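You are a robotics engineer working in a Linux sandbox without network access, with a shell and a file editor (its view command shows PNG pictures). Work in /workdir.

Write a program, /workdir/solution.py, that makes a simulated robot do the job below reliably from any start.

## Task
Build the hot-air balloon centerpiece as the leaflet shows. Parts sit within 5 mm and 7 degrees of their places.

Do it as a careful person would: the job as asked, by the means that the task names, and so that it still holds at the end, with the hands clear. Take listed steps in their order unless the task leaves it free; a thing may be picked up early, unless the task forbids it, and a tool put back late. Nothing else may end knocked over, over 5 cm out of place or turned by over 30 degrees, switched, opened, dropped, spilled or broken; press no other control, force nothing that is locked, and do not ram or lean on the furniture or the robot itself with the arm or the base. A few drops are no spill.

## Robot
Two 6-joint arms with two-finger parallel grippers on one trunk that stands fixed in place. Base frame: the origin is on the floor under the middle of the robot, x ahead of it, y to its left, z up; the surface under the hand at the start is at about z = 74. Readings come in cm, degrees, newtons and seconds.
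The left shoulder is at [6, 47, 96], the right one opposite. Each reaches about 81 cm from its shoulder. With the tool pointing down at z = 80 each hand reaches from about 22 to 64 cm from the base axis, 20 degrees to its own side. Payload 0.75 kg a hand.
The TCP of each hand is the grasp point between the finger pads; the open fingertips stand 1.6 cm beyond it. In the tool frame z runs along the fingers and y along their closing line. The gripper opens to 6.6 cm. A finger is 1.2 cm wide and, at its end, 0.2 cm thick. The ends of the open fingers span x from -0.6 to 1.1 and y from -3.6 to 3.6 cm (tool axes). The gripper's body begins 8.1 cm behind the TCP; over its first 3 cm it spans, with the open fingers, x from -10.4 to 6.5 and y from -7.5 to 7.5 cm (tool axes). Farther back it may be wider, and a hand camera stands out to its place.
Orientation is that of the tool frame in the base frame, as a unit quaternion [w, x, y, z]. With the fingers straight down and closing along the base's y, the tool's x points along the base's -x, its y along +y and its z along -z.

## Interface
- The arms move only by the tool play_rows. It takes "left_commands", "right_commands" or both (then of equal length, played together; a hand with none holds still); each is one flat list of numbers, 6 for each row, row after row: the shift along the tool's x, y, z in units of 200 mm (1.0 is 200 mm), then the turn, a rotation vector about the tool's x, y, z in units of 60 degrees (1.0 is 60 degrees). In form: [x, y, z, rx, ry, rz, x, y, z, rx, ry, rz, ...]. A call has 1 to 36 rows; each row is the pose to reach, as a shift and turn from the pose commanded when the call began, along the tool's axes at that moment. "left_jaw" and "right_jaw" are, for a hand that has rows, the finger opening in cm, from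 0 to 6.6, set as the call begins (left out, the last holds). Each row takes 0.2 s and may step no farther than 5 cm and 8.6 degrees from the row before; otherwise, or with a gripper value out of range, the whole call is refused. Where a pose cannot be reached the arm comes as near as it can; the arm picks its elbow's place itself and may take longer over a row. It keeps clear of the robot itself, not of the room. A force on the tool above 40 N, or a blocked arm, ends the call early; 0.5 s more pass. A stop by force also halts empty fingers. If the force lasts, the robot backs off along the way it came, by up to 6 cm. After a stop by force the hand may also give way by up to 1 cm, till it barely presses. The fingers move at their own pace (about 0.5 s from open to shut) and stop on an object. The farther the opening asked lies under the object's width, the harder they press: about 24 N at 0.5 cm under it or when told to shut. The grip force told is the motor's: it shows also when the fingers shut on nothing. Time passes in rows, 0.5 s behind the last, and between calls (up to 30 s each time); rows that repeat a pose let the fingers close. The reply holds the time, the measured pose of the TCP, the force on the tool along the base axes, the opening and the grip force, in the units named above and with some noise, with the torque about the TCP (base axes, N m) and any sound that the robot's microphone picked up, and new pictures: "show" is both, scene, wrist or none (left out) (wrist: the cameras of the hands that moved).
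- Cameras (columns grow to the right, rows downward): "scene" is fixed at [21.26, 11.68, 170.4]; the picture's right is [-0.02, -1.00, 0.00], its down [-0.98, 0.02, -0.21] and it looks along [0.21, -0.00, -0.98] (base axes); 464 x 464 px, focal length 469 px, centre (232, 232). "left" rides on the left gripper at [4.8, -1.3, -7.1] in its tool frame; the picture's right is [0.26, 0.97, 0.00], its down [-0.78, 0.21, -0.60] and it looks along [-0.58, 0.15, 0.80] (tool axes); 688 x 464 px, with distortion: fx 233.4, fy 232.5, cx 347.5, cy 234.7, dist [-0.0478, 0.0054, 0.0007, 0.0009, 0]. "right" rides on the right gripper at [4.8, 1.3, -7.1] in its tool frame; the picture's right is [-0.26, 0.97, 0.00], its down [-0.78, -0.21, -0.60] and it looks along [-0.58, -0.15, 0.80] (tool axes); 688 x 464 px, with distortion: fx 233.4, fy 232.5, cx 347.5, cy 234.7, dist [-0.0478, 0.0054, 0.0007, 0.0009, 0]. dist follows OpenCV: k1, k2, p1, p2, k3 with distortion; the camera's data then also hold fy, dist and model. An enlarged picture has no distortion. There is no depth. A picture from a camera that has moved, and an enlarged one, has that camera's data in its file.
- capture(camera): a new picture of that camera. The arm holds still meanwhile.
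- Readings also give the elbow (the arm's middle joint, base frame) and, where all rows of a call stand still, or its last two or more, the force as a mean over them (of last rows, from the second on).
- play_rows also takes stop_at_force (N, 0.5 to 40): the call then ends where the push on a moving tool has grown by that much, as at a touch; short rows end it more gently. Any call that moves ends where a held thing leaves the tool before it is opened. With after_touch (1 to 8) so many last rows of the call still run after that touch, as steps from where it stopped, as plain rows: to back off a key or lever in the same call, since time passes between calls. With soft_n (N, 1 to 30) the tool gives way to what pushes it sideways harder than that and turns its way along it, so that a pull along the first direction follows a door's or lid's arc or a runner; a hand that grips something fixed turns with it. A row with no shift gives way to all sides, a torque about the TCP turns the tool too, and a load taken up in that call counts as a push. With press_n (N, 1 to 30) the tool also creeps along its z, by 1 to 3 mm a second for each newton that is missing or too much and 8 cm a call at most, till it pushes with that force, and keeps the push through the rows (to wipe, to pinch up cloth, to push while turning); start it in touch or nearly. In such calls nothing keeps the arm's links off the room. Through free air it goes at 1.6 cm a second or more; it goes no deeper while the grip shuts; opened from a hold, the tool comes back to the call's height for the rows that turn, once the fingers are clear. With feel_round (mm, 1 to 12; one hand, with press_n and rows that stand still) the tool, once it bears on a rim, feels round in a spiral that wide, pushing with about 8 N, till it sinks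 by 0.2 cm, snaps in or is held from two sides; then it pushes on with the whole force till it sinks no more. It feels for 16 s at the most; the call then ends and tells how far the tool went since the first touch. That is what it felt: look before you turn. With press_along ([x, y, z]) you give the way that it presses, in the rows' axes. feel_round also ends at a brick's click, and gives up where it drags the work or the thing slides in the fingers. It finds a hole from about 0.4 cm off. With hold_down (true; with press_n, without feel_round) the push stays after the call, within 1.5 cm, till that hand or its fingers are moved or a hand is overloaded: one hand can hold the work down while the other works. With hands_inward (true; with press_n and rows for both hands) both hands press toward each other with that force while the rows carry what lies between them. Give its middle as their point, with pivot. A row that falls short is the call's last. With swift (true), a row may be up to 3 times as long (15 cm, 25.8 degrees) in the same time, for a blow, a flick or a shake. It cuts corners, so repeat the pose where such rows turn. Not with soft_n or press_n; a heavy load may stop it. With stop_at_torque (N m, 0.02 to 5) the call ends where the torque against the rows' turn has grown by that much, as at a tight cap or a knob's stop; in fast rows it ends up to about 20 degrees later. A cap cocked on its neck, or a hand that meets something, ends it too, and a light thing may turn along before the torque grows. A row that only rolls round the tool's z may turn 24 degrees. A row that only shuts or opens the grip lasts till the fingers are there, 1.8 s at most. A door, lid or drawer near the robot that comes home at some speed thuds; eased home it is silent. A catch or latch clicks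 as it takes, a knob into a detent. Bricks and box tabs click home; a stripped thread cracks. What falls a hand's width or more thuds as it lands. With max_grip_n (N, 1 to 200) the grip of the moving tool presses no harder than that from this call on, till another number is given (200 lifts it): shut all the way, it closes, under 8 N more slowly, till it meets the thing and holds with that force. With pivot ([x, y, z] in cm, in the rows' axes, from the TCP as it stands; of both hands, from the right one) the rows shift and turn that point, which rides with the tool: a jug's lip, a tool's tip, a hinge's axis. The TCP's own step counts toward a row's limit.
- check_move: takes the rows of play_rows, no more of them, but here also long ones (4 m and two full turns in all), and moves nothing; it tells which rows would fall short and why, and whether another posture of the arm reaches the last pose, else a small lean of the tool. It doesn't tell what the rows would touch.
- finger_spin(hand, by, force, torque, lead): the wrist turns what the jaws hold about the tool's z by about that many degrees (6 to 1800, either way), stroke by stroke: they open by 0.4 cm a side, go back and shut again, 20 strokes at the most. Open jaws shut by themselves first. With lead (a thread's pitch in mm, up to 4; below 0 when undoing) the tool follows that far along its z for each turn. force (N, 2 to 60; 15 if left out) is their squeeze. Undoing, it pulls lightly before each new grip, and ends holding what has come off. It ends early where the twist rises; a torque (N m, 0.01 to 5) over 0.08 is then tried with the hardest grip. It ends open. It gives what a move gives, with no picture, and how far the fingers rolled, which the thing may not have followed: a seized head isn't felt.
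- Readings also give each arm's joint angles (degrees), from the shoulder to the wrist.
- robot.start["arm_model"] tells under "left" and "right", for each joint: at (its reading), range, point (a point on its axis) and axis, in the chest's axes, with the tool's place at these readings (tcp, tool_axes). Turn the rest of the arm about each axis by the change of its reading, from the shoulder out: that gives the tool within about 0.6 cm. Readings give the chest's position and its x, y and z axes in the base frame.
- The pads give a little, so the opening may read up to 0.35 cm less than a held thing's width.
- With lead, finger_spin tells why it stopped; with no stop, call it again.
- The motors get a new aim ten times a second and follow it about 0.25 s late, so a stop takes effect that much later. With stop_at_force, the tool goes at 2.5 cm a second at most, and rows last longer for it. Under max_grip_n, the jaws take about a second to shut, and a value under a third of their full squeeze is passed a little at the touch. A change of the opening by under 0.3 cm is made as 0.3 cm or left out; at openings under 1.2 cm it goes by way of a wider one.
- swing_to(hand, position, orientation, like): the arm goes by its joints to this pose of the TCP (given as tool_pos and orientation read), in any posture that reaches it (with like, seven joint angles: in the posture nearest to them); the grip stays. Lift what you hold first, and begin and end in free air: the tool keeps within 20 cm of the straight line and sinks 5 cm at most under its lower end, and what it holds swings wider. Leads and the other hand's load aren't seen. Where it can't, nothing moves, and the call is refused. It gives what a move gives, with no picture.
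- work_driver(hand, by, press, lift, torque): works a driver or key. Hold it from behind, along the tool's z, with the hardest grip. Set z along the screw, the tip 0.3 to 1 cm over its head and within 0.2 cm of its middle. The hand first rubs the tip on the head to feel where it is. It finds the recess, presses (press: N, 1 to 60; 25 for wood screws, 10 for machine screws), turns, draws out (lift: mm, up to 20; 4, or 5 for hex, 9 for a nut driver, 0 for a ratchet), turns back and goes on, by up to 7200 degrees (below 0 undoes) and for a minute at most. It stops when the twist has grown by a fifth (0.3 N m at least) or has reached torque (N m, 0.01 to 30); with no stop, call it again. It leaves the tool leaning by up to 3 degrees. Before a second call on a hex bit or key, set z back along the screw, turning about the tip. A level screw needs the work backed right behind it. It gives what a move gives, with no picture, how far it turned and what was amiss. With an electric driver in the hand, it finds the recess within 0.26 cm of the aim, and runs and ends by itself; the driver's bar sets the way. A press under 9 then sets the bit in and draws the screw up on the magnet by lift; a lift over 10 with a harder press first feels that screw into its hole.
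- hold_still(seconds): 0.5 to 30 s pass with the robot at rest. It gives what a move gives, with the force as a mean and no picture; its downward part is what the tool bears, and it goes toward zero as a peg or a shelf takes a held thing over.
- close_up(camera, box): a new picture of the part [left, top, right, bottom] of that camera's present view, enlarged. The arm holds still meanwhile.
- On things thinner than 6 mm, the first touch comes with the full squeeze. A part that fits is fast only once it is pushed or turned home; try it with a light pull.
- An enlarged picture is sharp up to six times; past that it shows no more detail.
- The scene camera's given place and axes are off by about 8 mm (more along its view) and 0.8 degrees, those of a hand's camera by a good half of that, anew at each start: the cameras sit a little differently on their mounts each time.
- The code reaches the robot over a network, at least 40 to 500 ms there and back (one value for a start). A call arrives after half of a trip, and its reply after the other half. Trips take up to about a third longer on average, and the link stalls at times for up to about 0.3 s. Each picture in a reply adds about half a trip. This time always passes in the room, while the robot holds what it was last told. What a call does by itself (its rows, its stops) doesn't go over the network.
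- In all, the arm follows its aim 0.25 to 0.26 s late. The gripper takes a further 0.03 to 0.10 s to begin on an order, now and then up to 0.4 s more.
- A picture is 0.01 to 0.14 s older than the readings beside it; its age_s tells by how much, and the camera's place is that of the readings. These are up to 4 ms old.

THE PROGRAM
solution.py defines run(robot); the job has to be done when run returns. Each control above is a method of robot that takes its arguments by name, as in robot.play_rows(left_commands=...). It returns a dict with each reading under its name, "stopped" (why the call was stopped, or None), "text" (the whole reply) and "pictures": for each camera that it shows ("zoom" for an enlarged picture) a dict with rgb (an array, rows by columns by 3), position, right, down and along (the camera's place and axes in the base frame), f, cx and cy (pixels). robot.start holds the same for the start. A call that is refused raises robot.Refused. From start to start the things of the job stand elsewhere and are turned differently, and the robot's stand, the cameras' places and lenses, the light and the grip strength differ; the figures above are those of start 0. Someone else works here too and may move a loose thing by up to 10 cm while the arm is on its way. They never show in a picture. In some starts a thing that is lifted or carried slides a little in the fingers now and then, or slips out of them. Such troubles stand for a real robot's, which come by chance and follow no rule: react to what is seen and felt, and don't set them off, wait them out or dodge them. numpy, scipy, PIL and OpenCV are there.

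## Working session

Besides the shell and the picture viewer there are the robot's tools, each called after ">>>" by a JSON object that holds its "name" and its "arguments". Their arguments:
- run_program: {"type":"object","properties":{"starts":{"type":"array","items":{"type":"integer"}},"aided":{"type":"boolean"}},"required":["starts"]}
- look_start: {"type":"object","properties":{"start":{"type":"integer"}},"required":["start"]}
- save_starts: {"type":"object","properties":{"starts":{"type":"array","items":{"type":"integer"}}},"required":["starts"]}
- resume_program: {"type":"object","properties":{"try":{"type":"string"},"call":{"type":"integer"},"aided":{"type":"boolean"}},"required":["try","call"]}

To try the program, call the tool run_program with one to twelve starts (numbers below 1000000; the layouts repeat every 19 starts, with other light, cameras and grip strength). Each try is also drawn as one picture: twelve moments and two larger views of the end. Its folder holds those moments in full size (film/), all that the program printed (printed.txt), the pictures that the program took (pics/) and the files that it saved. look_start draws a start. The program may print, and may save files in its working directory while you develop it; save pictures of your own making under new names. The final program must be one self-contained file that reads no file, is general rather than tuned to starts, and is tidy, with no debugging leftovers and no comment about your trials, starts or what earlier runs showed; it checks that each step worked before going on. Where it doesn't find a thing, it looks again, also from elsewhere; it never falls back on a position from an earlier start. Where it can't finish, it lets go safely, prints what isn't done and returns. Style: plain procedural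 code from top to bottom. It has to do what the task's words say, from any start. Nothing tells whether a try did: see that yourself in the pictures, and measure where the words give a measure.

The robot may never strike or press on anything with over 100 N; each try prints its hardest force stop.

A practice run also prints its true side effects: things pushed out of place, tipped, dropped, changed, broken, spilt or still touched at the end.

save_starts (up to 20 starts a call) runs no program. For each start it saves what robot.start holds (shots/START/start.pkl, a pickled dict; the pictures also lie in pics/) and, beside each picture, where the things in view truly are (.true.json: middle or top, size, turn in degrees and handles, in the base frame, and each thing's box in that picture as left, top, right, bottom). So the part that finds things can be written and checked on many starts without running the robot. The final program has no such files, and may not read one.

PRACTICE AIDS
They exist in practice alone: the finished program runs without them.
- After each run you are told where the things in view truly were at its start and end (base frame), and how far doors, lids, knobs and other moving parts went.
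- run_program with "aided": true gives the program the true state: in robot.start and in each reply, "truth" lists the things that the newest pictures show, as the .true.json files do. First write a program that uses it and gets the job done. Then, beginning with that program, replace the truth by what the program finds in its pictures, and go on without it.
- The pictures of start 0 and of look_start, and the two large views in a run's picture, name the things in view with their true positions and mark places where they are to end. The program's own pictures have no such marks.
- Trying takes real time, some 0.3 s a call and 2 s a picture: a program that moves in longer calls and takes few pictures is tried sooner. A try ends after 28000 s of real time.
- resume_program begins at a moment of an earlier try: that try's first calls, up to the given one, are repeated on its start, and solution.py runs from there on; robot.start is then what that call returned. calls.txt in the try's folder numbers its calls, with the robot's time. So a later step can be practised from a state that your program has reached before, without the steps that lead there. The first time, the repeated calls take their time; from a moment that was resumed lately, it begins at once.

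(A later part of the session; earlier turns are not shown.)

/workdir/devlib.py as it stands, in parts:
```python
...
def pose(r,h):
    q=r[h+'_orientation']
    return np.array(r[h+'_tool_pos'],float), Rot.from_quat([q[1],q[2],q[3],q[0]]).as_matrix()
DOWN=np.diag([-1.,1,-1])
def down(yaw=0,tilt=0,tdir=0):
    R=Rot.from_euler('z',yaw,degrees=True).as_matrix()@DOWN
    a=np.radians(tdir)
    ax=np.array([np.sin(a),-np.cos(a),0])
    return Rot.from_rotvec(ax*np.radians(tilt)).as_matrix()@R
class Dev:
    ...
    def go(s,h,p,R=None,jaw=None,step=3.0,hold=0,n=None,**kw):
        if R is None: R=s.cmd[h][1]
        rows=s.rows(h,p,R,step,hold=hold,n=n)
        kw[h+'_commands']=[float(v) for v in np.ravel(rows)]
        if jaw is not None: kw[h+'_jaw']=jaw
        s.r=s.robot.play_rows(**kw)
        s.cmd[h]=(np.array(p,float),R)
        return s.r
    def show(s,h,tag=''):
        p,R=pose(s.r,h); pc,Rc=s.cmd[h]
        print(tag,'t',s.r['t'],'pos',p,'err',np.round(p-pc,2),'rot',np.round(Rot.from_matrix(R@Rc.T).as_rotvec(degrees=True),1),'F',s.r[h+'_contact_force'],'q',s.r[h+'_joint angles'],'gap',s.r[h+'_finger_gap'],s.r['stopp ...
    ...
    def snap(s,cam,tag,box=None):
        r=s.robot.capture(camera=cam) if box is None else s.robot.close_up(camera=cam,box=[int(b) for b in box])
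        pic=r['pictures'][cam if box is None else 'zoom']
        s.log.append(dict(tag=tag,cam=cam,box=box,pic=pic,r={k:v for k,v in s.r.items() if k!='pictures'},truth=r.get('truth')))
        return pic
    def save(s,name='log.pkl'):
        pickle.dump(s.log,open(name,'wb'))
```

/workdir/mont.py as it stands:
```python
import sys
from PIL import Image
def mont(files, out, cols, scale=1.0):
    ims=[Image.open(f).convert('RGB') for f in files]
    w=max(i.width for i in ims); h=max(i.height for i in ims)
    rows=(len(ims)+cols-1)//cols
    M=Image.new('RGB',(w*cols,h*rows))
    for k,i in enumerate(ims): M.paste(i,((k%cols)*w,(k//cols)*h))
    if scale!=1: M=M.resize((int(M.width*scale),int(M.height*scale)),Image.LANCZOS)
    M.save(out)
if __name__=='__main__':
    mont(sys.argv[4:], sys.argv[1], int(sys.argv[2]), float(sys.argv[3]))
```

```bash
cd /workdir; head -90 runs/003_start0/printed.txt | sed -e 's/ t [0-9.]* pos \[[^]]*\]//' -e 's/gap.*//' | cut -c1-200; ls runs/003_start0 runs/003_start0/pics; python3 mont.py tmp/m1.png 2 1 runs/003_start0/pics/00[1-4]*.png
```

```text
/workdir/runs/003_start0
start err [0. 0. 0.] rot [0.5 1.1 0. ] F [0.6, 0.1, 0.3] q [23.2, -8.1, 0.0, 98.7, 0.0, 90.6, 23.1] 
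start err [0. 0. 0.] rot [-1.3  0.6  0.6] F [0.2, 0.5, 0.5] q [63.6, 37.6, 0.0, 35.1, 0.1, 108.8, 63.1] 
park err [0.47 0.07 0.84] rot [-0.2  0.9  0.5] F [3.6, 2.5, 1.5] q [26.2, -15.7, 0.0, 107.0, 0.2, 89.7, 25.7] 
over err [ 0.01  0.37 -0.28] rot [ 1.   1.  -0.2] F [-5.2, 5.3, -2.7] q [49.0, 21.2, 0.0, 72.8, 0.1, 87.4, 48.8] 
over err [0.09 0.32 0.21] rot [0.5 0.5 0. ] F [0.7, -1.2, 1.3] q [49.0, 26.4, 0.0, 87.2, 0.1, 67.1, 48.9] 
t: 6.6
left_tool_pos: [36.09, 12.32, 88.21]
left_orientation: [-0.004, 0.0, 1.0, 0.004]
left_contact_force: [0.7, -1.2, 1.3]
left_moment: [0.03, -0.02, -0.05]
left_finger_
left_grip_force: 0.0
left_joint angles: [49.0, 26.4, 0.0, 87.2, 0.1, 67.1, 48.9]
left_elbow: [18.21, 32.89, 120.2]
right_tool_pos: [30.37, -34.97, 105.78]
right_orientation: [-0.009, -0.004, 1.0, -0.003]
right_contact_force: [2.5, 2.1, 0.8]
right_moment: [-0.04, -0.06, -0.03]
right_finger_
right_grip_force: 0.1
right_joint angles: [26.1, -15.8, 0.0, 107.2, 0.2, 89.7, 25.6]
right_elbow: [3.77, -48.1, 126.49]
left joints allow a turn about the tool's z of: [220.0, -120.0]
chest position: [-0.0, -0.02, 95.98]
chest axes: [[1.0, 0.0, 0.0], [0.0, 1.0, 0.0], [0.0, 0.0, 1.0]]
hold err [0.07 0.32 0.12] rot [0.5 0.5 0. ] F [0.4, -0.7, 2.5] q [49.0, 26.5, 0.0, 87.4, 0.1, 66.9, 48.9] 
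ax0 1 err [-0.04  0.32  0.1 ] rot [0.5 0.5 0. ] F [0.6, 0.0, 1.8] q [49.0, 26.5, 0.0, 87.4, 0.1, 66.9, 48.9] 
ax0 1 err [-0.16  0.32 -0.05] rot [0.6 0.6 0. ] F [-2.2, 1.3, 0.6] q [49.0, 26.7, 0.0, 87.4, 0.1, 66.9, 48.9] 
ax0 1 err [-0.29  0.38 -0.24] rot [0.9 0.9 0. ] F [-2.6, 3.8, 0.1] q [49.0, 26.9, 0.0, 87.3, 0.1, 67.0, 48.9] 
ax0 1 err [-0.38  0.37 -0.24] rot [0.9 0.9 0. ] F [-4.1, 4.3, 0.8] q [49.0, 26.9, 0.0, 87.3, 0.1, 67.0, 48.9] 
ax0 1 err [-0.48  0.35 -0.39] rot [1. 1. 0.] F [-5.2, 4.0, -0.8] q [49.0, 27.2, 0.0, 87.1, 0.1, 67.1, 48.9] 
ax0 1 err [-0.57  0.34 -0.38] rot [1. 1. 0.] F [-4.2, 4.6, 0.3] q [49.0, 27.2, 0.0, 87.1, 0.1, 67.1, 48.9] 
ax0 1 err [-0.58  0.4  -0.43] rot [1. 1. 0.] F [-4.5, 4.9, 0.4] q [48.9, 27.3, 0.0, 87.0, 0.1, 67.1, 48.8] 
ax0 1 err [-0.61  0.41 -0.37] rot [1. 1. 0.] F [-4.2, 5.2, -0.1] q [48.8, 27.3, 0.0, 86.9, 0.1, 67.2, 48.7] 
ax0 1 err [-0.64  0.34 -0.42] rot [ 1.1  1.  -0.1] F [-4.4, 4.4, 0.3] q [48.8, 27.6, 0.0, 86.6, 0.1, 67.3, 48.6] 
ax0 1 err [-0.63  0.31 -0.41] rot [1.1 1.1 0. ] F [-3.5, 3.7, 0.0] q [48.8, 27.8, 0.0, 86.3, 0.1, 67.5, 48.6] 
ax0 -1 err [-0.52  0.3  -0.41] rot [1. 1. 0.] F [-3.6, 4.8, -0.3] q [48.7, 27.8, 0.0, 86.2, 0.1, 67.5, 48.6] 
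ax0 -1 err [-0.4  0.3 -0.4] rot [1. 1. 0.] F [-1.4, 2.0, 0.5] q [48.7, 27.8, 0.0, 86.2, 0.1, 67.5, 48.6] 
ax0 -1 err [-0.3  0.3 -0.4] rot [1. 1. 0.] F [-2.3, 3.1, 0.7] q [48.7, 27.8, 0.0, 86.2, 0.1, 67.5, 48.6] 
ax0 -1 err [-0.19  0.29 -0.4 ] rot [1. 1. 0.] F [0.0, -0.5, 0.3] q [48.7, 27.8, 0.0, 86.2, 0.1, 67.4, 48.6] 
ax0 -1 err [-0.09  0.3  -0.41] rot [1. 1. 0.] F [-0.2, 0.1, 0.3] q [48.7, 27.8, 0.0, 86.2, 0.1, 67.4, 48.6] 
ax0 -1 err [ 0.01  0.3  -0.46] rot [1. 1. 0.] F [3.1, -3.7, -0.2] q [48.7, 27.8, 0.0, 86.3, 0.1, 67.2, 48.6] 
ax0 -1 err [ 0.07  0.33 -0.55] rot [1.1 1.  0. ] F [4.3, -2.4, -0.4] q [48.7, 27.8, 0.0, 86.5, 0.1, 67.2, 48.6] 
ax0 -1 err [ 0.06  0.35 -0.64] rot [1.1 1.1 0. ] F [3.6, -3.5, -0.5] q [48.8, 27.8, 0.0, 86.7, 0.1, 67.1, 48.8] 
ax0 -1 err [ 0.06  0.33 -0.74] rot [1.1 1.1 0. ] F [3.8, -3.6, -0.7] q [48.9, 27.8, 0.0, 86.9, 0.1, 67.0, 48.9] 
ax0 -1 err [ 0.13  0.35 -0.76] rot [1.1 1.3 0. ] F [4.0, -4.4, -1.1] q [49.0, 27.8, 0.0, 87.0, 0.1, 67.0, 48.9] 
ax0 -1 err [ 0.05  0.42 -0.88] rot [1.4 1.3 0. ] F [4.9, -5.3, -1.0] q [49.1, 27.7, 0.0, 87.3, 0.1, 66.8, 49.0] 
ax0 -1 err [ 0.01  0.45 -0.98] rot [1.5 1.4 0. ] F [4.5, -4.4, -0.6] q [49.2, 27.7, 0.0, 87.6, 0.1, 66.7, 49.1] 
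ax0 -1 err [-0.03  0.51 -1.06] rot [1.5 1.4 0. ] F [5.7, -4.3, -0.2] q [49.3, 27.5, 0.0, 88.1, 0.1, 66.4, 49.2] 
ax0 -1 err [ 0.04  0.49 -1.06] rot [1.5 1.4 0. ] F [4.1, -3.6, -2.1] q [49.3, 27.5, 0.0, 88.1, 0.1, 66.4, 49.2] 
ax0 -1 err [-0.05  0.42 -1.06] rot [1.5 1.4 0. ] F [4.9, -5.3, -0.6] q [49.5, 27.4, 0.0, 88.3, 0.1, 66.4, 49.4] 
ax0 -1 err [ 0.01  0.49 -1.06] rot [1.5 1.4 0. ] F [5.6, -5.7, -1.6] q [49.5, 27.2, 0.0, 88.5, 0.1, 66.3, 49.4] 
ax0 1 err [-0.1   0.49 -1.06] rot [1.5 1.4 0. ] F [2.2, -1.7, -1.0] q [49.6, 27.2, 0.0, 88.5, 0.1, 66.3, 49.4] 
ax0 1 err [-0.21  0.49 -1.05] rot [1.5 1.4 0. ] F [1.0, -1.0, -0.8] q [49.6, 27.2, 0.0, 88.5, 0.1, 66.3, 49.5] 
ax0 1 err [-0.33  0.5  -1.03] rot [1.5 1.4 0. ] F [0.8, 0.1, -1.4] q [49.6, 27.2, 0.0, 88.5, 0.1, 66.4, 49.5] 
ax0 1 err [-0.44  0.51 -1.01] rot [1.6 1.4 0. ] F [-1.4, 1.4, -1.8] q [49.6, 27.2, 0.0, 88.4, 0.1, 66.5, 49.5] 
ax0 1 err [-0.54  0.49 -0.97] rot [1.6 1.4 0. ] F [-1.0, 0.1, -2.1] q [49.6, 27.2, 0.0, 88.4, 0.1, 66.5, 49.5] 
ax0 1 err [-0.59  0.42 -0.84] rot [1.5 1.4 0. ] F [-2.0, 2.4, -1.7] q [49.6, 27.2, 0.0, 88.2, 0.1, 66.7, 49.5] 
ax1 1 err [-0.55  0.3  -0.82] rot [ 1.5  1.4 -0.1] F [0.4, -1.7, -1.2] q [49.6, 27.2, 0.0, 88.1, 0.1, 66.7, 49.4] 
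ax1 1 err [-0.51  0.23 -0.83] rot [ 1.4  1.3 -0.1] F [1.0, -1.4, -1.3] q [49.5, 27.2, 0.0, 88.1, 0.1, 66.6, 49.3] 
ax1 1 err [-0.42  0.21 -0.83] rot [ 1.4  1.3 -0.1] F [1.6, -3.0, -0.8] q [49.3, 27.2, 0.0, 88.1, 0.1, 66.6, 49.1] 
ax1 1 err [-0.39  0.14 -0.83] rot [ 1.4  1.3 -0.1] F [2.8, -4.1, -1.1] q [49.3, 27.2, 0.0, 88.1, 0.1, 66.6, 49.1] 
ax1 1 err [-0.32  0.07 -0.82] rot [ 1.3  1.1 -0.1] F [3.1, -4.7, -0.7] q [49.2, 27.2, 0.0, 88.2, 0.1, 66.5, 49.0] 
ax1 1 err [-0.31  0.16 -1.01] rot [1.4 1.4 0. ] F [4.2, -5.6, -0.6] q [49.0, 27.1, 0.0, 88.6, 0.1, 66.3, 48.9] 
ax1 1 err [-0.27  0.1  -1.  ] rot [1.4 1.4 0. ] F [3.1, -4.4, -0.8] q [49.0, 27.1, 0.0, 88.6, 0.1, 66.3, 48.8] 
ax1 1 err [-0.34  0.13 -0.94] rot [1.4 1.4 0. ] F [4.4, -5.5, -0.6] q [48.9, 26.8, 0.0, 88.9, 0.1, 66.2, 48.7] 
ax1 1 err [-0.34  0.14 -0.97] rot [1.4 1.4 0. ] F [5.2, -4.6, -0.8] q [48.8, 26.7, 0.0, 89.2, 0.1, 66.0, 48.7] 
ax1 1 err [-0.36  0.13 -0.89] rot [1.4 1.4 0. ] F [4.4, -5.3, -0.4] q [48.8, 26.5, 0.0, 89.4, 0.1, 66.0, 48.6] 
ax1 -1 err [-0.36  0.23 -0.88] rot [1.4 1.3 0. ] F [2.4, -3.8, -1.6] q [48.8, 26.5, 0.0, 89.5, 0.1, 66.0, 48.6] 
ax1 -1 err [-0.36  0.34 -0.88] rot [1.4 1.3 0. ] F [2.0, -2.2, -0.8] q [48.8, 26.5, 0.0, 89.5, 0.1, 66.0, 48.6] 
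ax1 -1 err [-0.36  0.44 -0.87] rot [1.4 1.3 0. ] F [0.0, -1.6, -2.2] q [48.8, 26.5, 0.0, 89.5, 0.1, 66.0, 48.6] 
ax1 -1 err [-0.39  0.57 -0.84] rot [1.5 1.4 0. ] F [-2.4, 1.9, -1.2] q [48.8, 26.4, 0.0, 89.4, 0.1, 66.2, 48.6] 
ax1 -1 err [-0.32  0.57 -0.74] rot [1.3 1.3 0. ] F [-2.6, 3.5, -1.9] q [48.8, 26.4, 0.0, 89.2, 0.1, 66.2, 48.6] 
ax1 -1 err [-0.31  0.66 -0.72] rot [1.3 1.3 0. ] F [-2.2, 2.7, -0.4] q [48.8, 26.4, 0.0, 89.2, 0.1, 66.2, 48.6] 
ax1 -1 err [-0.22  0.63 -0.53] rot [1.  1.1 0. ] F [-2.9, 3.4, 0.4] q [48.8, 26.4, 0.0, 88.8, 0.1, 66.4, 48.7] 
ax1 -1 err [-0.22  0.71 -0.52] rot [1.  1.1 0. ] F [-2.6, 3.9, 0.4] q [48.8, 26.4, 0.0, 88.7, 0.1, 66.4, 48.7] 
ax1 -1 err [-0.16  0.66 -0.36] rot [1. 1. 0.] F [-4.1, 5.8, 0.1] q [48.9, 26.5, 0.0, 88.4, 0.1, 66.6, 48.8] 
ax1 -1 err [-0.22  0.61 -0.27] rot [1. 1. 0.] F [-2.9, 5.6, -0.3] q [49.1, 26.5, 0.0, 88.1, 0.1, 66.8, 49.0] 
ax1 -1 err [-0.15  0.63 -0.29] rot [1. 1. 0.] F [-3.9, 4.8, -0.4] q [49.1, 26.6, 0.0, 87.9, 0.1, 66.8, 49.0] 
ax1 -1 err [-0.22  0.66 -0.31] rot [1. 1. 0.] F [-4.0, 4.4, -0.6] q [49.2, 26.7, 0.0, 87.8, 0.1, 66.9, 49.1] 
ax1 -1 err [-0.12  0.67 -0.33] rot [1. 1. 0.] F [-3.3, 4.7, -0.2] q [49.2, 27.0, 0.0, 87.4, 0.1, 67.0, 49.1] 
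ax1 -1 err [-0.17  0.63 -0.27] rot [1. 1. 0.] F [-3.7, 6.1, 0.1] q [49.3, 27.1, 0.0, 87.1, 0.1, 67.2, 49.2] 
ax1 -1 err [-0.14  0.68 -0.31] rot [1. 1. 0.] F [-3.9, 5.4, -0.7] q [49.4, 27.2, 0.0, 87.0, 0.1, 67.3, 49.2] 
ax1 -1 err [-0.14  0.69 -0.36] rot [1.1 1.  0. ] F [-3.7, 4.7, -0.3] q [49.4, 27.4, 0.0, 86.9, 0.1, 67.3, 49.3] 
ax1 1 err [-0.12  0.55 -0.31] rot [1. 1. 0.] F [-2.6, 3.7, -0.2] q [49.5, 27.4, 0.0, 86.7, 0.1, 67.4, 49.3] 
ax1 1 err [-0.12  0.42 -0.32] rot [1. 1. 0.] F [-1.2, 1.0, 0.2] q [49.5, 27.4, 0.0, 86.7, 0.1, 67.3, 49.3] 
ax1 1 err [-0.1   0.3  -0.32] rot [0.9 0.9 0. ] F [0.2, -0.5, 1.1] q [49.5, 27.4, 0.0, 86.7, 0.1, 67.3, 49.3] 
ax1 1 err [-0.08  0.17 -0.33] rot [0.8 0.9 0. ] F [2.2, -2.7, 0.8] q [49.5, 27.4, 0.0, 86.7, 0.1, 67.1, 49.3] 
ax1 1 err [-0.16  0.18 -0.45] rot [1. 1. 0.] F [2.8, -2.6, -0.2] q [49.4, 27.4, 0.0, 86.9, 0.1, 67.1, 49.3] 
runs/003_start0:
calls.txt
film
film.png
log.pkl
pics
printed.txt
solution.py

runs/003_start0/pics:
000_left.json
000_left.png
000_right.json
000_right.png
000_scene.json
000_scene.png
006_left.json
006_left.png
007_zoom.json
007_zoom.png
008_scene.json
008_scene.png
118_left.json
118_left.pngTraceback (most recent call last):
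  File "/workdir/mont.py", line 12, in <module>
    mont(sys.argv[4:], sys.argv[1], int(sys.argv[2]), float(sys.argv[3]))
    ~~~~^^^^^^^^^^^^^^^^^^^^^^^^^^^^^^^^^^^^^^^^^^^^^^^^^^^^^^^^^^^^^^^^^
  File "/workdir/mont.py", line 4, in mont
    ims=[Image.open(f).convert('RGB') for f in files]
         ~~~~~~~~~~^^^
    fp = builtins.open(filename, "rb")
FileNotFoundError: [Errno 2] No such file or directory: 'runs/003_start0/pics/00[1-4]*.png'
```

View /workdir/tmp/m1.png

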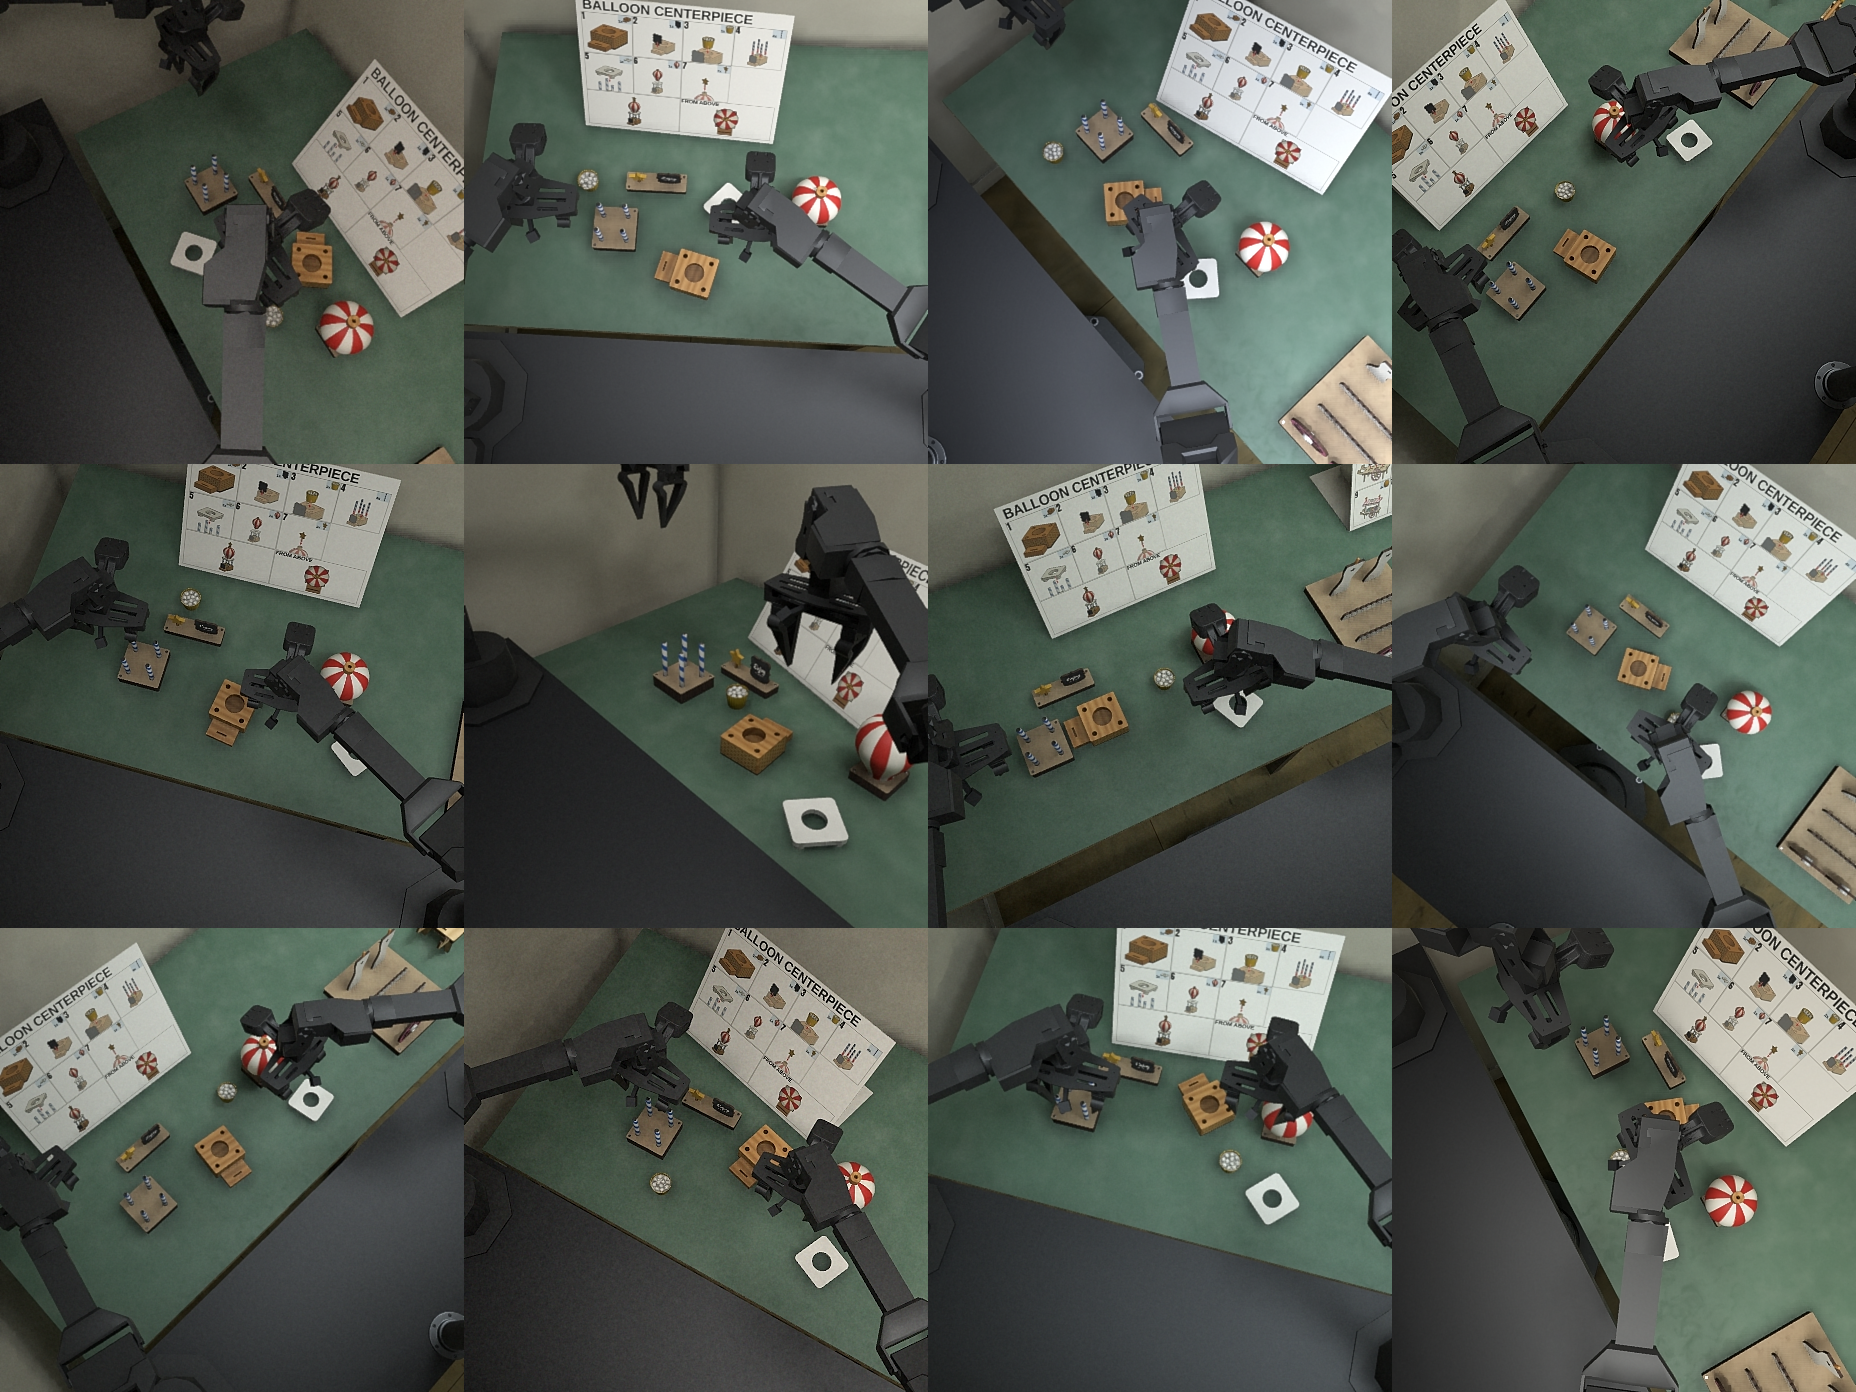

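```bash
cd /workdir; P=runs/003_start0/pics; python3 mont.py tmp/m2.png 2 1 $P/006_left.png $P/007_zoom.png; cat $P/007_zoom.json; head -12 runs/003_start0/calls.txt | cut -c1-250
```

```text
{"position": [31.37, 10.85, 95.23], "right": [-0.2561, 0.9667, 0.009], "down": [0.7798, 0.2011, 0.5928], "along": [0.5713, 0.1588, -0.8053], "f": 638.5, "cx": 352.4, "cy": 623.2, "age_s": 0.096}1 3.0 s play_rows
2 5.3 s play_rows
3 6.6 s play_rows
4 9.2 s hold_still
5 9.2 s capture
6 9.3 s close_up
7 9.4 s capture
8 10.2 s play_rows
9 11.0 s play_rows
10 11.7 s play_rows
11 12.5 s play_rows
12 13.2 s play_rows
```

View /workdir/tmp/m2.png

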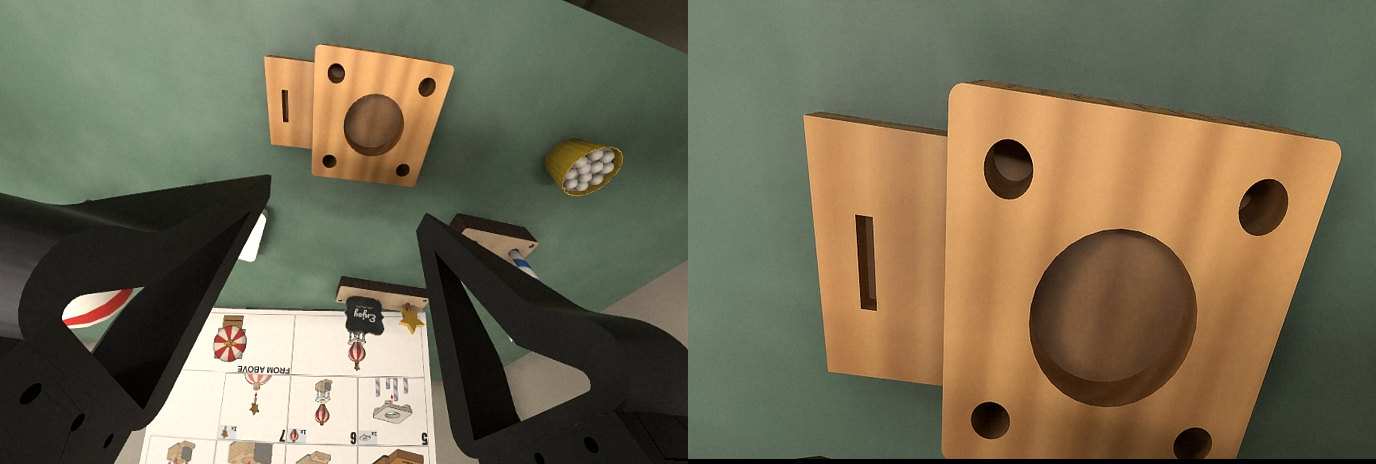

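```bash
cd /workdir; cat >> devlib.py <<'EOF'
class Kin:
    def __init__(s,start,h):
        m=start['arm_model'][h]; idx=[0,1,3,4,5,6]
        s.q0=np.array(m['at'])[idx]; s.lim=np.array(m['range'])[idx]
        c=np.array([0,0,96.])
        s.pt=np.array(m['point'])[idx]+c; s.ax=np.array(m['axis'])[idx]; s.ax/=np.linalg.norm(s.ax,axis=1)[:,None]
        s.p0=np.array(m['tcp'])+c; s.R0=Rot.from_matrix(np.array(m['tool_axes']).T).as_matrix()
    def fk(s,q,jac=False):
        R=np.eye(3); t=np.zeros(3); A=[];P=[]
        for i in range(6):
            A.append(R@s.ax[i]); P.append(R@s.pt[i]+t)
            Ri=Rot.from_rotvec(s.ax[i]*np.radians(q[i]-s.q0[i])).as_matrix()
            t=t+R@(s.pt[i]-Ri@s.pt[i]); R=R@Ri
        p=R@s.p0+t; Rt=R@s.R0
        if not jac: return p,Rt
        J=np.array([np.r_[np.cross(a,p-o),a] for a,o in zip(A,P)]).T
        return p,Rt,J
    def ik(s,p,R,q):
        q=np.array(q,float)
        for it in range(50):
            pp,RR,J=s.fk(q,True)
            e=np.r_[p-pp,Rot.from_matrix(R@RR.T).as_rotvec()]
            if np.abs(e).max()<1e-6: break
            dq=np.degrees(np.linalg.solve(J.T@J+1e-6*np.eye(6),J.T@e)); dq*=min(1,15/np.abs(dq).max()); q+=dq
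        return q
def joints(r,h): return np.array(r[h+'_joint angles'])[[0,1,3,4,5,6]]
EOF
cat > solution.py <<'EOF'
import sys,os; sys.path.insert(0,'/workdir')
from devlib import *
def run(robot):
    D=Dev(robot); h='left'; K=Kin(robot.start,h)
    D.go('right',[30,-35,105],DOWN)
    D.go(h,[36,8,100],DOWN)
    D.go(h,[36,8,88],DOWN)
    c=K.ik(*D.cmd[h],joints(D.r,h)); L=[]
    def rec(tag):
        q=K.ik(*pose(D.r,h),joints(D.r,h)); L.append((tag,D.r['t'],c.copy(),q,joints(D.r,h),pose(D.r,h)[0],D.r[h+'_contact_force']))
    rec('s')
    for sg,n in ((1,20),(-1,40),(1,40),(-1,20)):
        for k in range(n):
            c=c+0.08*sg*np.array([1,1,1,2,2,2])
            D.go(h,*K.fk(c)); rec('ramp')
    for k in range(8):
        D.r=robot.hold_still(seconds=2); rec('hold')
    rng=np.random.default_rng(0); c0=c.copy()
    for k in range(60):
        c=c0+rng.normal(size=6)*np.array([1,1,1,2,2,2])*0.7
        D.go(h,*K.fk(c),n=2); rec('rand')
        D.r=robot.hold_still(seconds=1); rec('rhold')
    pickle.dump(L,open('L.pkl','wb'))
EOF
cat > last.sh <<'EOF'
ls -d /workdir/runs/* | sort | tail -${1:-1}
EOF
```

```text
(no output)
```

>>> {"name": "run_program", "arguments": {"starts": [0,3]}}

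```text
start 0: the program ran to its end; ended at 274 s after 251 calls; force stops 0; side effects: none; picture: runs/004_start0/film.png
truly, at the start (base frame, cm): wooden balloon basket middle [34.8, 10.7, 76.0], turned 6.0 degrees; yellow mint cup middle [33.8, 30.9, 75.7], turned 61.0 degrees; wide blue straw middle [43.9, 31.6, 79.4], turned -90.0 degrees; wide blue straw middle [49.1, 31.6, 79.4], turned -90.0 degrees; wide blue straw middle [43.9, 26.4, 79.4], turned -90.0 degrees; wide blue straw middle [49.1, 26.4, 79.4], turned -90.0 degrees; white balloon collar middle [48.8, 0.2, 74.9], turned 168.0 degrees; striped paper balloon middle [53.0, -12.5, 81.3], turned -90.0 degrees; gold star topper middle [57.5, 24.8, 77.4], turned -90.0 degrees; small chalkboard middle [57.5, 18.2, 77.9], turned -90.0 degrees
truly, at the end (base frame, cm): wooden balloon basket middle [34.8, 10.7, 76.0], turned 6.0 degrees; yellow mint cup middle [33.8, 30.9, 75.7], turned 61.0 degrees; wide blue straw middle [43.9, 31.6, 79.4], turned -90.0 degrees; wide blue straw middle [49.1, 31.6, 79.4], turned -90.0 degrees; wide blue straw middle [43.9, 26.4, 79.4], turned -90.0 degrees; wide blue straw middle [49.1, 26.4, 79.4], turned -90.0 degrees; white balloon collar middle [48.8, 0.2, 74.9], turned 168.0 degrees; striped paper balloon middle [53.0, -12.5, 81.3], turned -90.0 degrees; gold star topper middle [57.5, 24.8, 77.4], turned -90.0 degrees; small chalkboard middle [57.5, 18.2, 77.9], turned -90.0 degrees; pink cart wheel middle [34.5, -44.3, 79.1], turned -90.0 degrees; pink cart wheel middle [34.5, -54.7, 79.1], turned -90.0 degrees; white scalloped rail middle [40.5, -49.5, 76.5], turned -90.0 degrees; white cart upright middle [53.0, -45.0, 81.7],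 turned -90.0 degrees; white scalloped rail middle [46.5, -49.5, 76.5], turned -90.0 degrees; white cart upright middle [53.0, -54.0, 81.7], turned -90.0 degrees

start 3: the program ran to its end; ended at 319 s after 251 calls; force stops 0; side effects: none; picture: runs/004_start3/film.png
truly, at the start (base frame, cm): wooden balloon basket middle [40.9, 12.9, 76.0], turned 53.0 degrees; yellow mint cup middle [35.3, 32.7, 75.7], turned 68.0 degrees; wide blue straw middle [43.9, 31.6, 79.4], turned -90.0 degrees; wide blue straw middle [49.1, 31.6, 79.4], turned -90.0 degrees; wide blue straw middle [43.9, 26.4, 79.4], turned -90.0 degrees; wide blue straw middle [49.1, 26.4, 79.4], turned -90.0 degrees; white balloon collar middle [40.0, -7.9, 74.9], turned -129.0 degrees; striped paper balloon middle [53.0, -12.5, 81.3], turned -90.0 degrees; gold star topper middle [57.5, 24.8, 77.4], turned -90.0 degrees; small chalkboard middle [57.5, 18.2, 77.9], turned -90.0 degrees; leaflet middle [75.7, 10.6, 87.3], turned -74.0 degrees
truly, at the end (base frame, cm): wooden balloon basket middle [40.9, 12.9, 76.0], turned 53.0 degrees; yellow mint cup middle [35.3, 32.7, 75.7], turned 68.0 degrees; wide blue straw middle [43.9, 31.6, 79.4], turned -90.0 degrees; wide blue straw middle [49.1, 31.6, 79.4], turned -90.0 degrees; wide blue straw middle [43.9, 26.4, 79.4], turned -90.0 degrees; wide blue straw middle [49.1, 26.4, 79.4], turned -90.0 degrees; white balloon collar middle [40.0, -7.9, 74.9], turned -129.0 degrees; striped paper balloon middle [53.0, -12.5, 81.3], turned -90.0 degrees; gold star topper middle [57.5, 24.8, 77.4], turned -90.0 degrees; small chalkboard middle [57.5, 18.2, 77.9], turned -90.0 degrees; pink cart wheel middle [34.5, -44.3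, 79.1], turned -90.0 degrees; pink cart wheel middle [34.5, -54.7, 79.1], turned -90.0 degrees; white scalloped rail middle [40.5, -49.5, 76.5], turned -90.0 degrees; white cart upright middle [53.0, -45.0, 81.7], turned -90.0 degrees; white scalloped rail middle [46.5, -49.5, 76.5], turned -90.0 degrees; white cart upright middle [53.0, -54.0, 81.7], turned -90.0 degrees
```

```bash
cd /workdir; python3 -c "import matplotlib; print(matplotlib.__version__)"; sh last.sh 2
```

```text
/workdir/runs/004_start0
/workdir/runs/004_start3
Traceback (most recent call last):
  File "<string>", line 1, in <module>
    import matplotlib; print(matplotlib.__version__)
    ^^^^^^^^^^^^^^^^^
ModuleNotFoundError: No module named 'matplotlib'
```

```bash
cd /workdir; cat > plot.py <<'EOF'
import numpy as np, cv2
def plot(panels,out,cols=3,W=420,H=300):
    rows=(len(panels)+cols-1)//cols; M=np.full((rows*H,cols*W,3),255,np.uint8)
    C=[(200,0,0),(0,0,220),(0,150,0),(150,0,150),(0,140,200),(80,80,80)]
    for k,(title,series) in enumerate(panels):
        ox,oy=(k%cols)*W,(k//cols)*H
        X=np.concatenate([np.asarray(s[0],float) for s in series]);Y=np.concatenate([np.asarray(s[1],float) for s in series])
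        x0,x1,y0,y1=X.min(),X.max()+1e-9,Y.min(),Y.max()+1e-9
        f=lambda x,y:(int(ox+45+(x-x0)/(x1-x0)*(W-55)),int(oy+H-22-(y-y0)/(y1-y0)*(H-45)))
        for v in np.linspace(y0,y1,5):
            cv2.line(M,f(x0,v),f(x1,v),(220,220,220)); cv2.putText(M,f'{v:.2f}',(ox+2,f(x0,v)[1]+4),0,0.35,(0,0,0))
        for v in np.linspace(x0,x1,5):
            cv2.line(M,f(v,y0),f(v,y1),(220,220,220)); cv2.putText(M,f'{v:.2f}',(f(v,y0)[0]-20,oy+H-6),0,0.35,(0,0,0))
        cv2.putText(M,title,(ox+50,oy+14),0,0.45,(0,0,0))
        for j,s in enumerate(series):
            P=[f(a,b) for a,b in zip(s[0],s[1])]
            for i,p in enumerate(P):
                cv2.circle(M,p,2,C[j%6],-1)
                if i and len(s)>2: cv2.line(M,P[i-1],p,C[j%6])
    cv2.imwrite(out,M)
EOF
python3 - <<'EOF'
import pickle,numpy as np
from plot import plot
P=[];P2=[]
for run in ('004_start0','004_start3'):
    L=pickle.load(open(f'runs/{run}/L.pkl','rb'))
    tag=np.array([l[0] for l in L]);c=np.array([l[2] for l in L]);q=np.array([l[3] for l in L])
    m=(tag=='ramp')|(tag=='hold')
    i=np.where(tag=='rand')[0]
    for j in range(6):
        P.append((f'{run} j{j}',[(c[m,j],q[m,j],1)]))
        P2.append((f'{run} j{j} err vs demand',[(c[i,j]-q[i-1,j],c[i,j]-q[i,j]),(c[i,j]-q[i-1,j],c[i,j]-q[i+1,j])]))
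plot(P,'tmp/p1.png',6,300,260);plot(P2,'tmp/p2.png',6,300,260)
import cv2
cv2.imwrite('tmp/p.png',np.vstack([cv2.imread('tmp/p1.png'),cv2.imread('tmp/p2.png')]))
EOF
```

```text
(no output)
```

View /workdir/tmp/p.png

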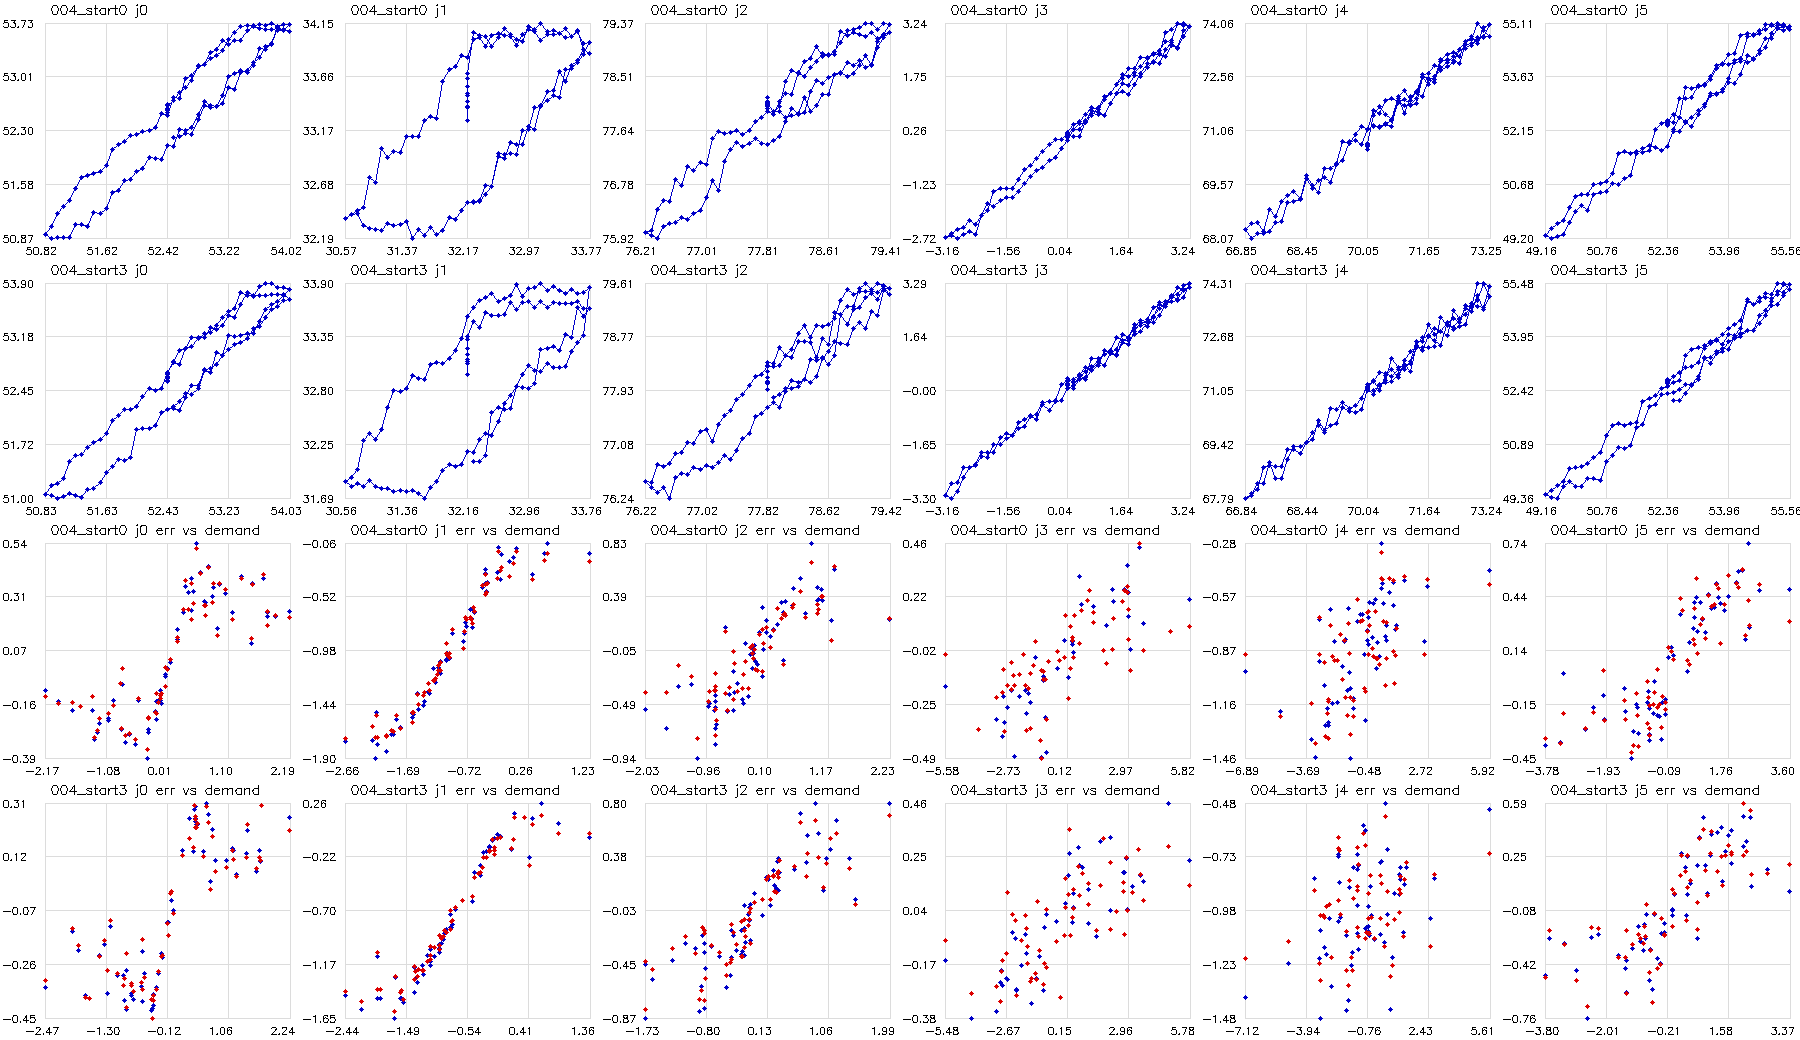

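```bash
cd /workdir; cat >> devlib.py <<'EOF'
def axes(pic): return np.array([pic['right'],pic['down'],pic['along']],float).T
CAM={'left':(np.array([4.8,-1.3,-7.1]),np.array([[0.26,0.97,0],[-0.78,0.21,-0.6],[-0.58,0.15,0.8]]).T),
     'right':(np.array([4.8,1.3,-7.1]),np.array([[-0.26,0.97,0],[-0.78,-0.21,-0.6],[-0.58,-0.15,0.8]]).T)}
def box_for(D,h,c,rad):
    p,R=pose(D.r,h); pic=D.robot.start['pictures'][h]
    v=(R@CAM[h][1]).T@(np.array(c)-p-R@CAM[h][0])
    xy=v[:2]/v[2]; r2=xy@xy; xy=xy*(1-0.0478*r2+0.0054*r2*r2)
    u=xy*pic['f']+[pic['cx'],pic['cy']]; hh=min(230,rad/v[2]*pic['f']); ww=hh*688/464
    u=np.clip(u,[ww,hh],[688-ww,464-hh])
    return [u[0]-ww,u[1]-hh,u[0]+ww,u[1]+hh]
def thing(robot,name,k=0): return [t for t in robot.start['truth'] if name in t['name']][k]
EOF
cat > solution.py <<'EOF'
import sys,os; sys.path.insert(0,'/workdir')
from devlib import *
def run(robot):
    D=Dev(robot)
    b=np.array(thing(robot,'basket')['centre']); b[2]=77
    for h,o,sg in (('left','right',1),('right','left',-1)):
        D.go(o,[30,-38*sg,108],DOWN)
        D.go(h,[b[0],b[1],102],DOWN)
        for dx,dy,z,yaw,tilt,td in [(2,0,90,0,0,0),(2,0,96,0,0,0),(2,0,104,0,0,0),(6,0,90,0,0,0),(-1,0,90,0,0,0),(2,4,90,0,0,0),(2,-4,90,0,0,0),(0,0,90,-45*sg,0,0),(0,0,90,-90*sg,0,0),(0,0,90,-135*sg,0,0),(0,0,90,-45*sg,0,0),(0,0,90,45*sg,0,0),(0,0,90,90*sg,0,0),(0,0,90,0,0,0),(0,0,90,0,15,0),(0,0,90,0,15,90),(0,0,90,0,15,180),(0,0,90,0,15,270),(2,0,90,0,0,0)]:
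            D.go(h,[b[0]+dx,b[1]+dy,z],down(yaw,tilt,td),hold=2); D.show(h)
            D.snap(h,'basket',box_for(D,h,b,8.5))
        D.go(h,[b[0],b[1],106],DOWN)
    D.save()
EOF
```

```text
(no output)
```

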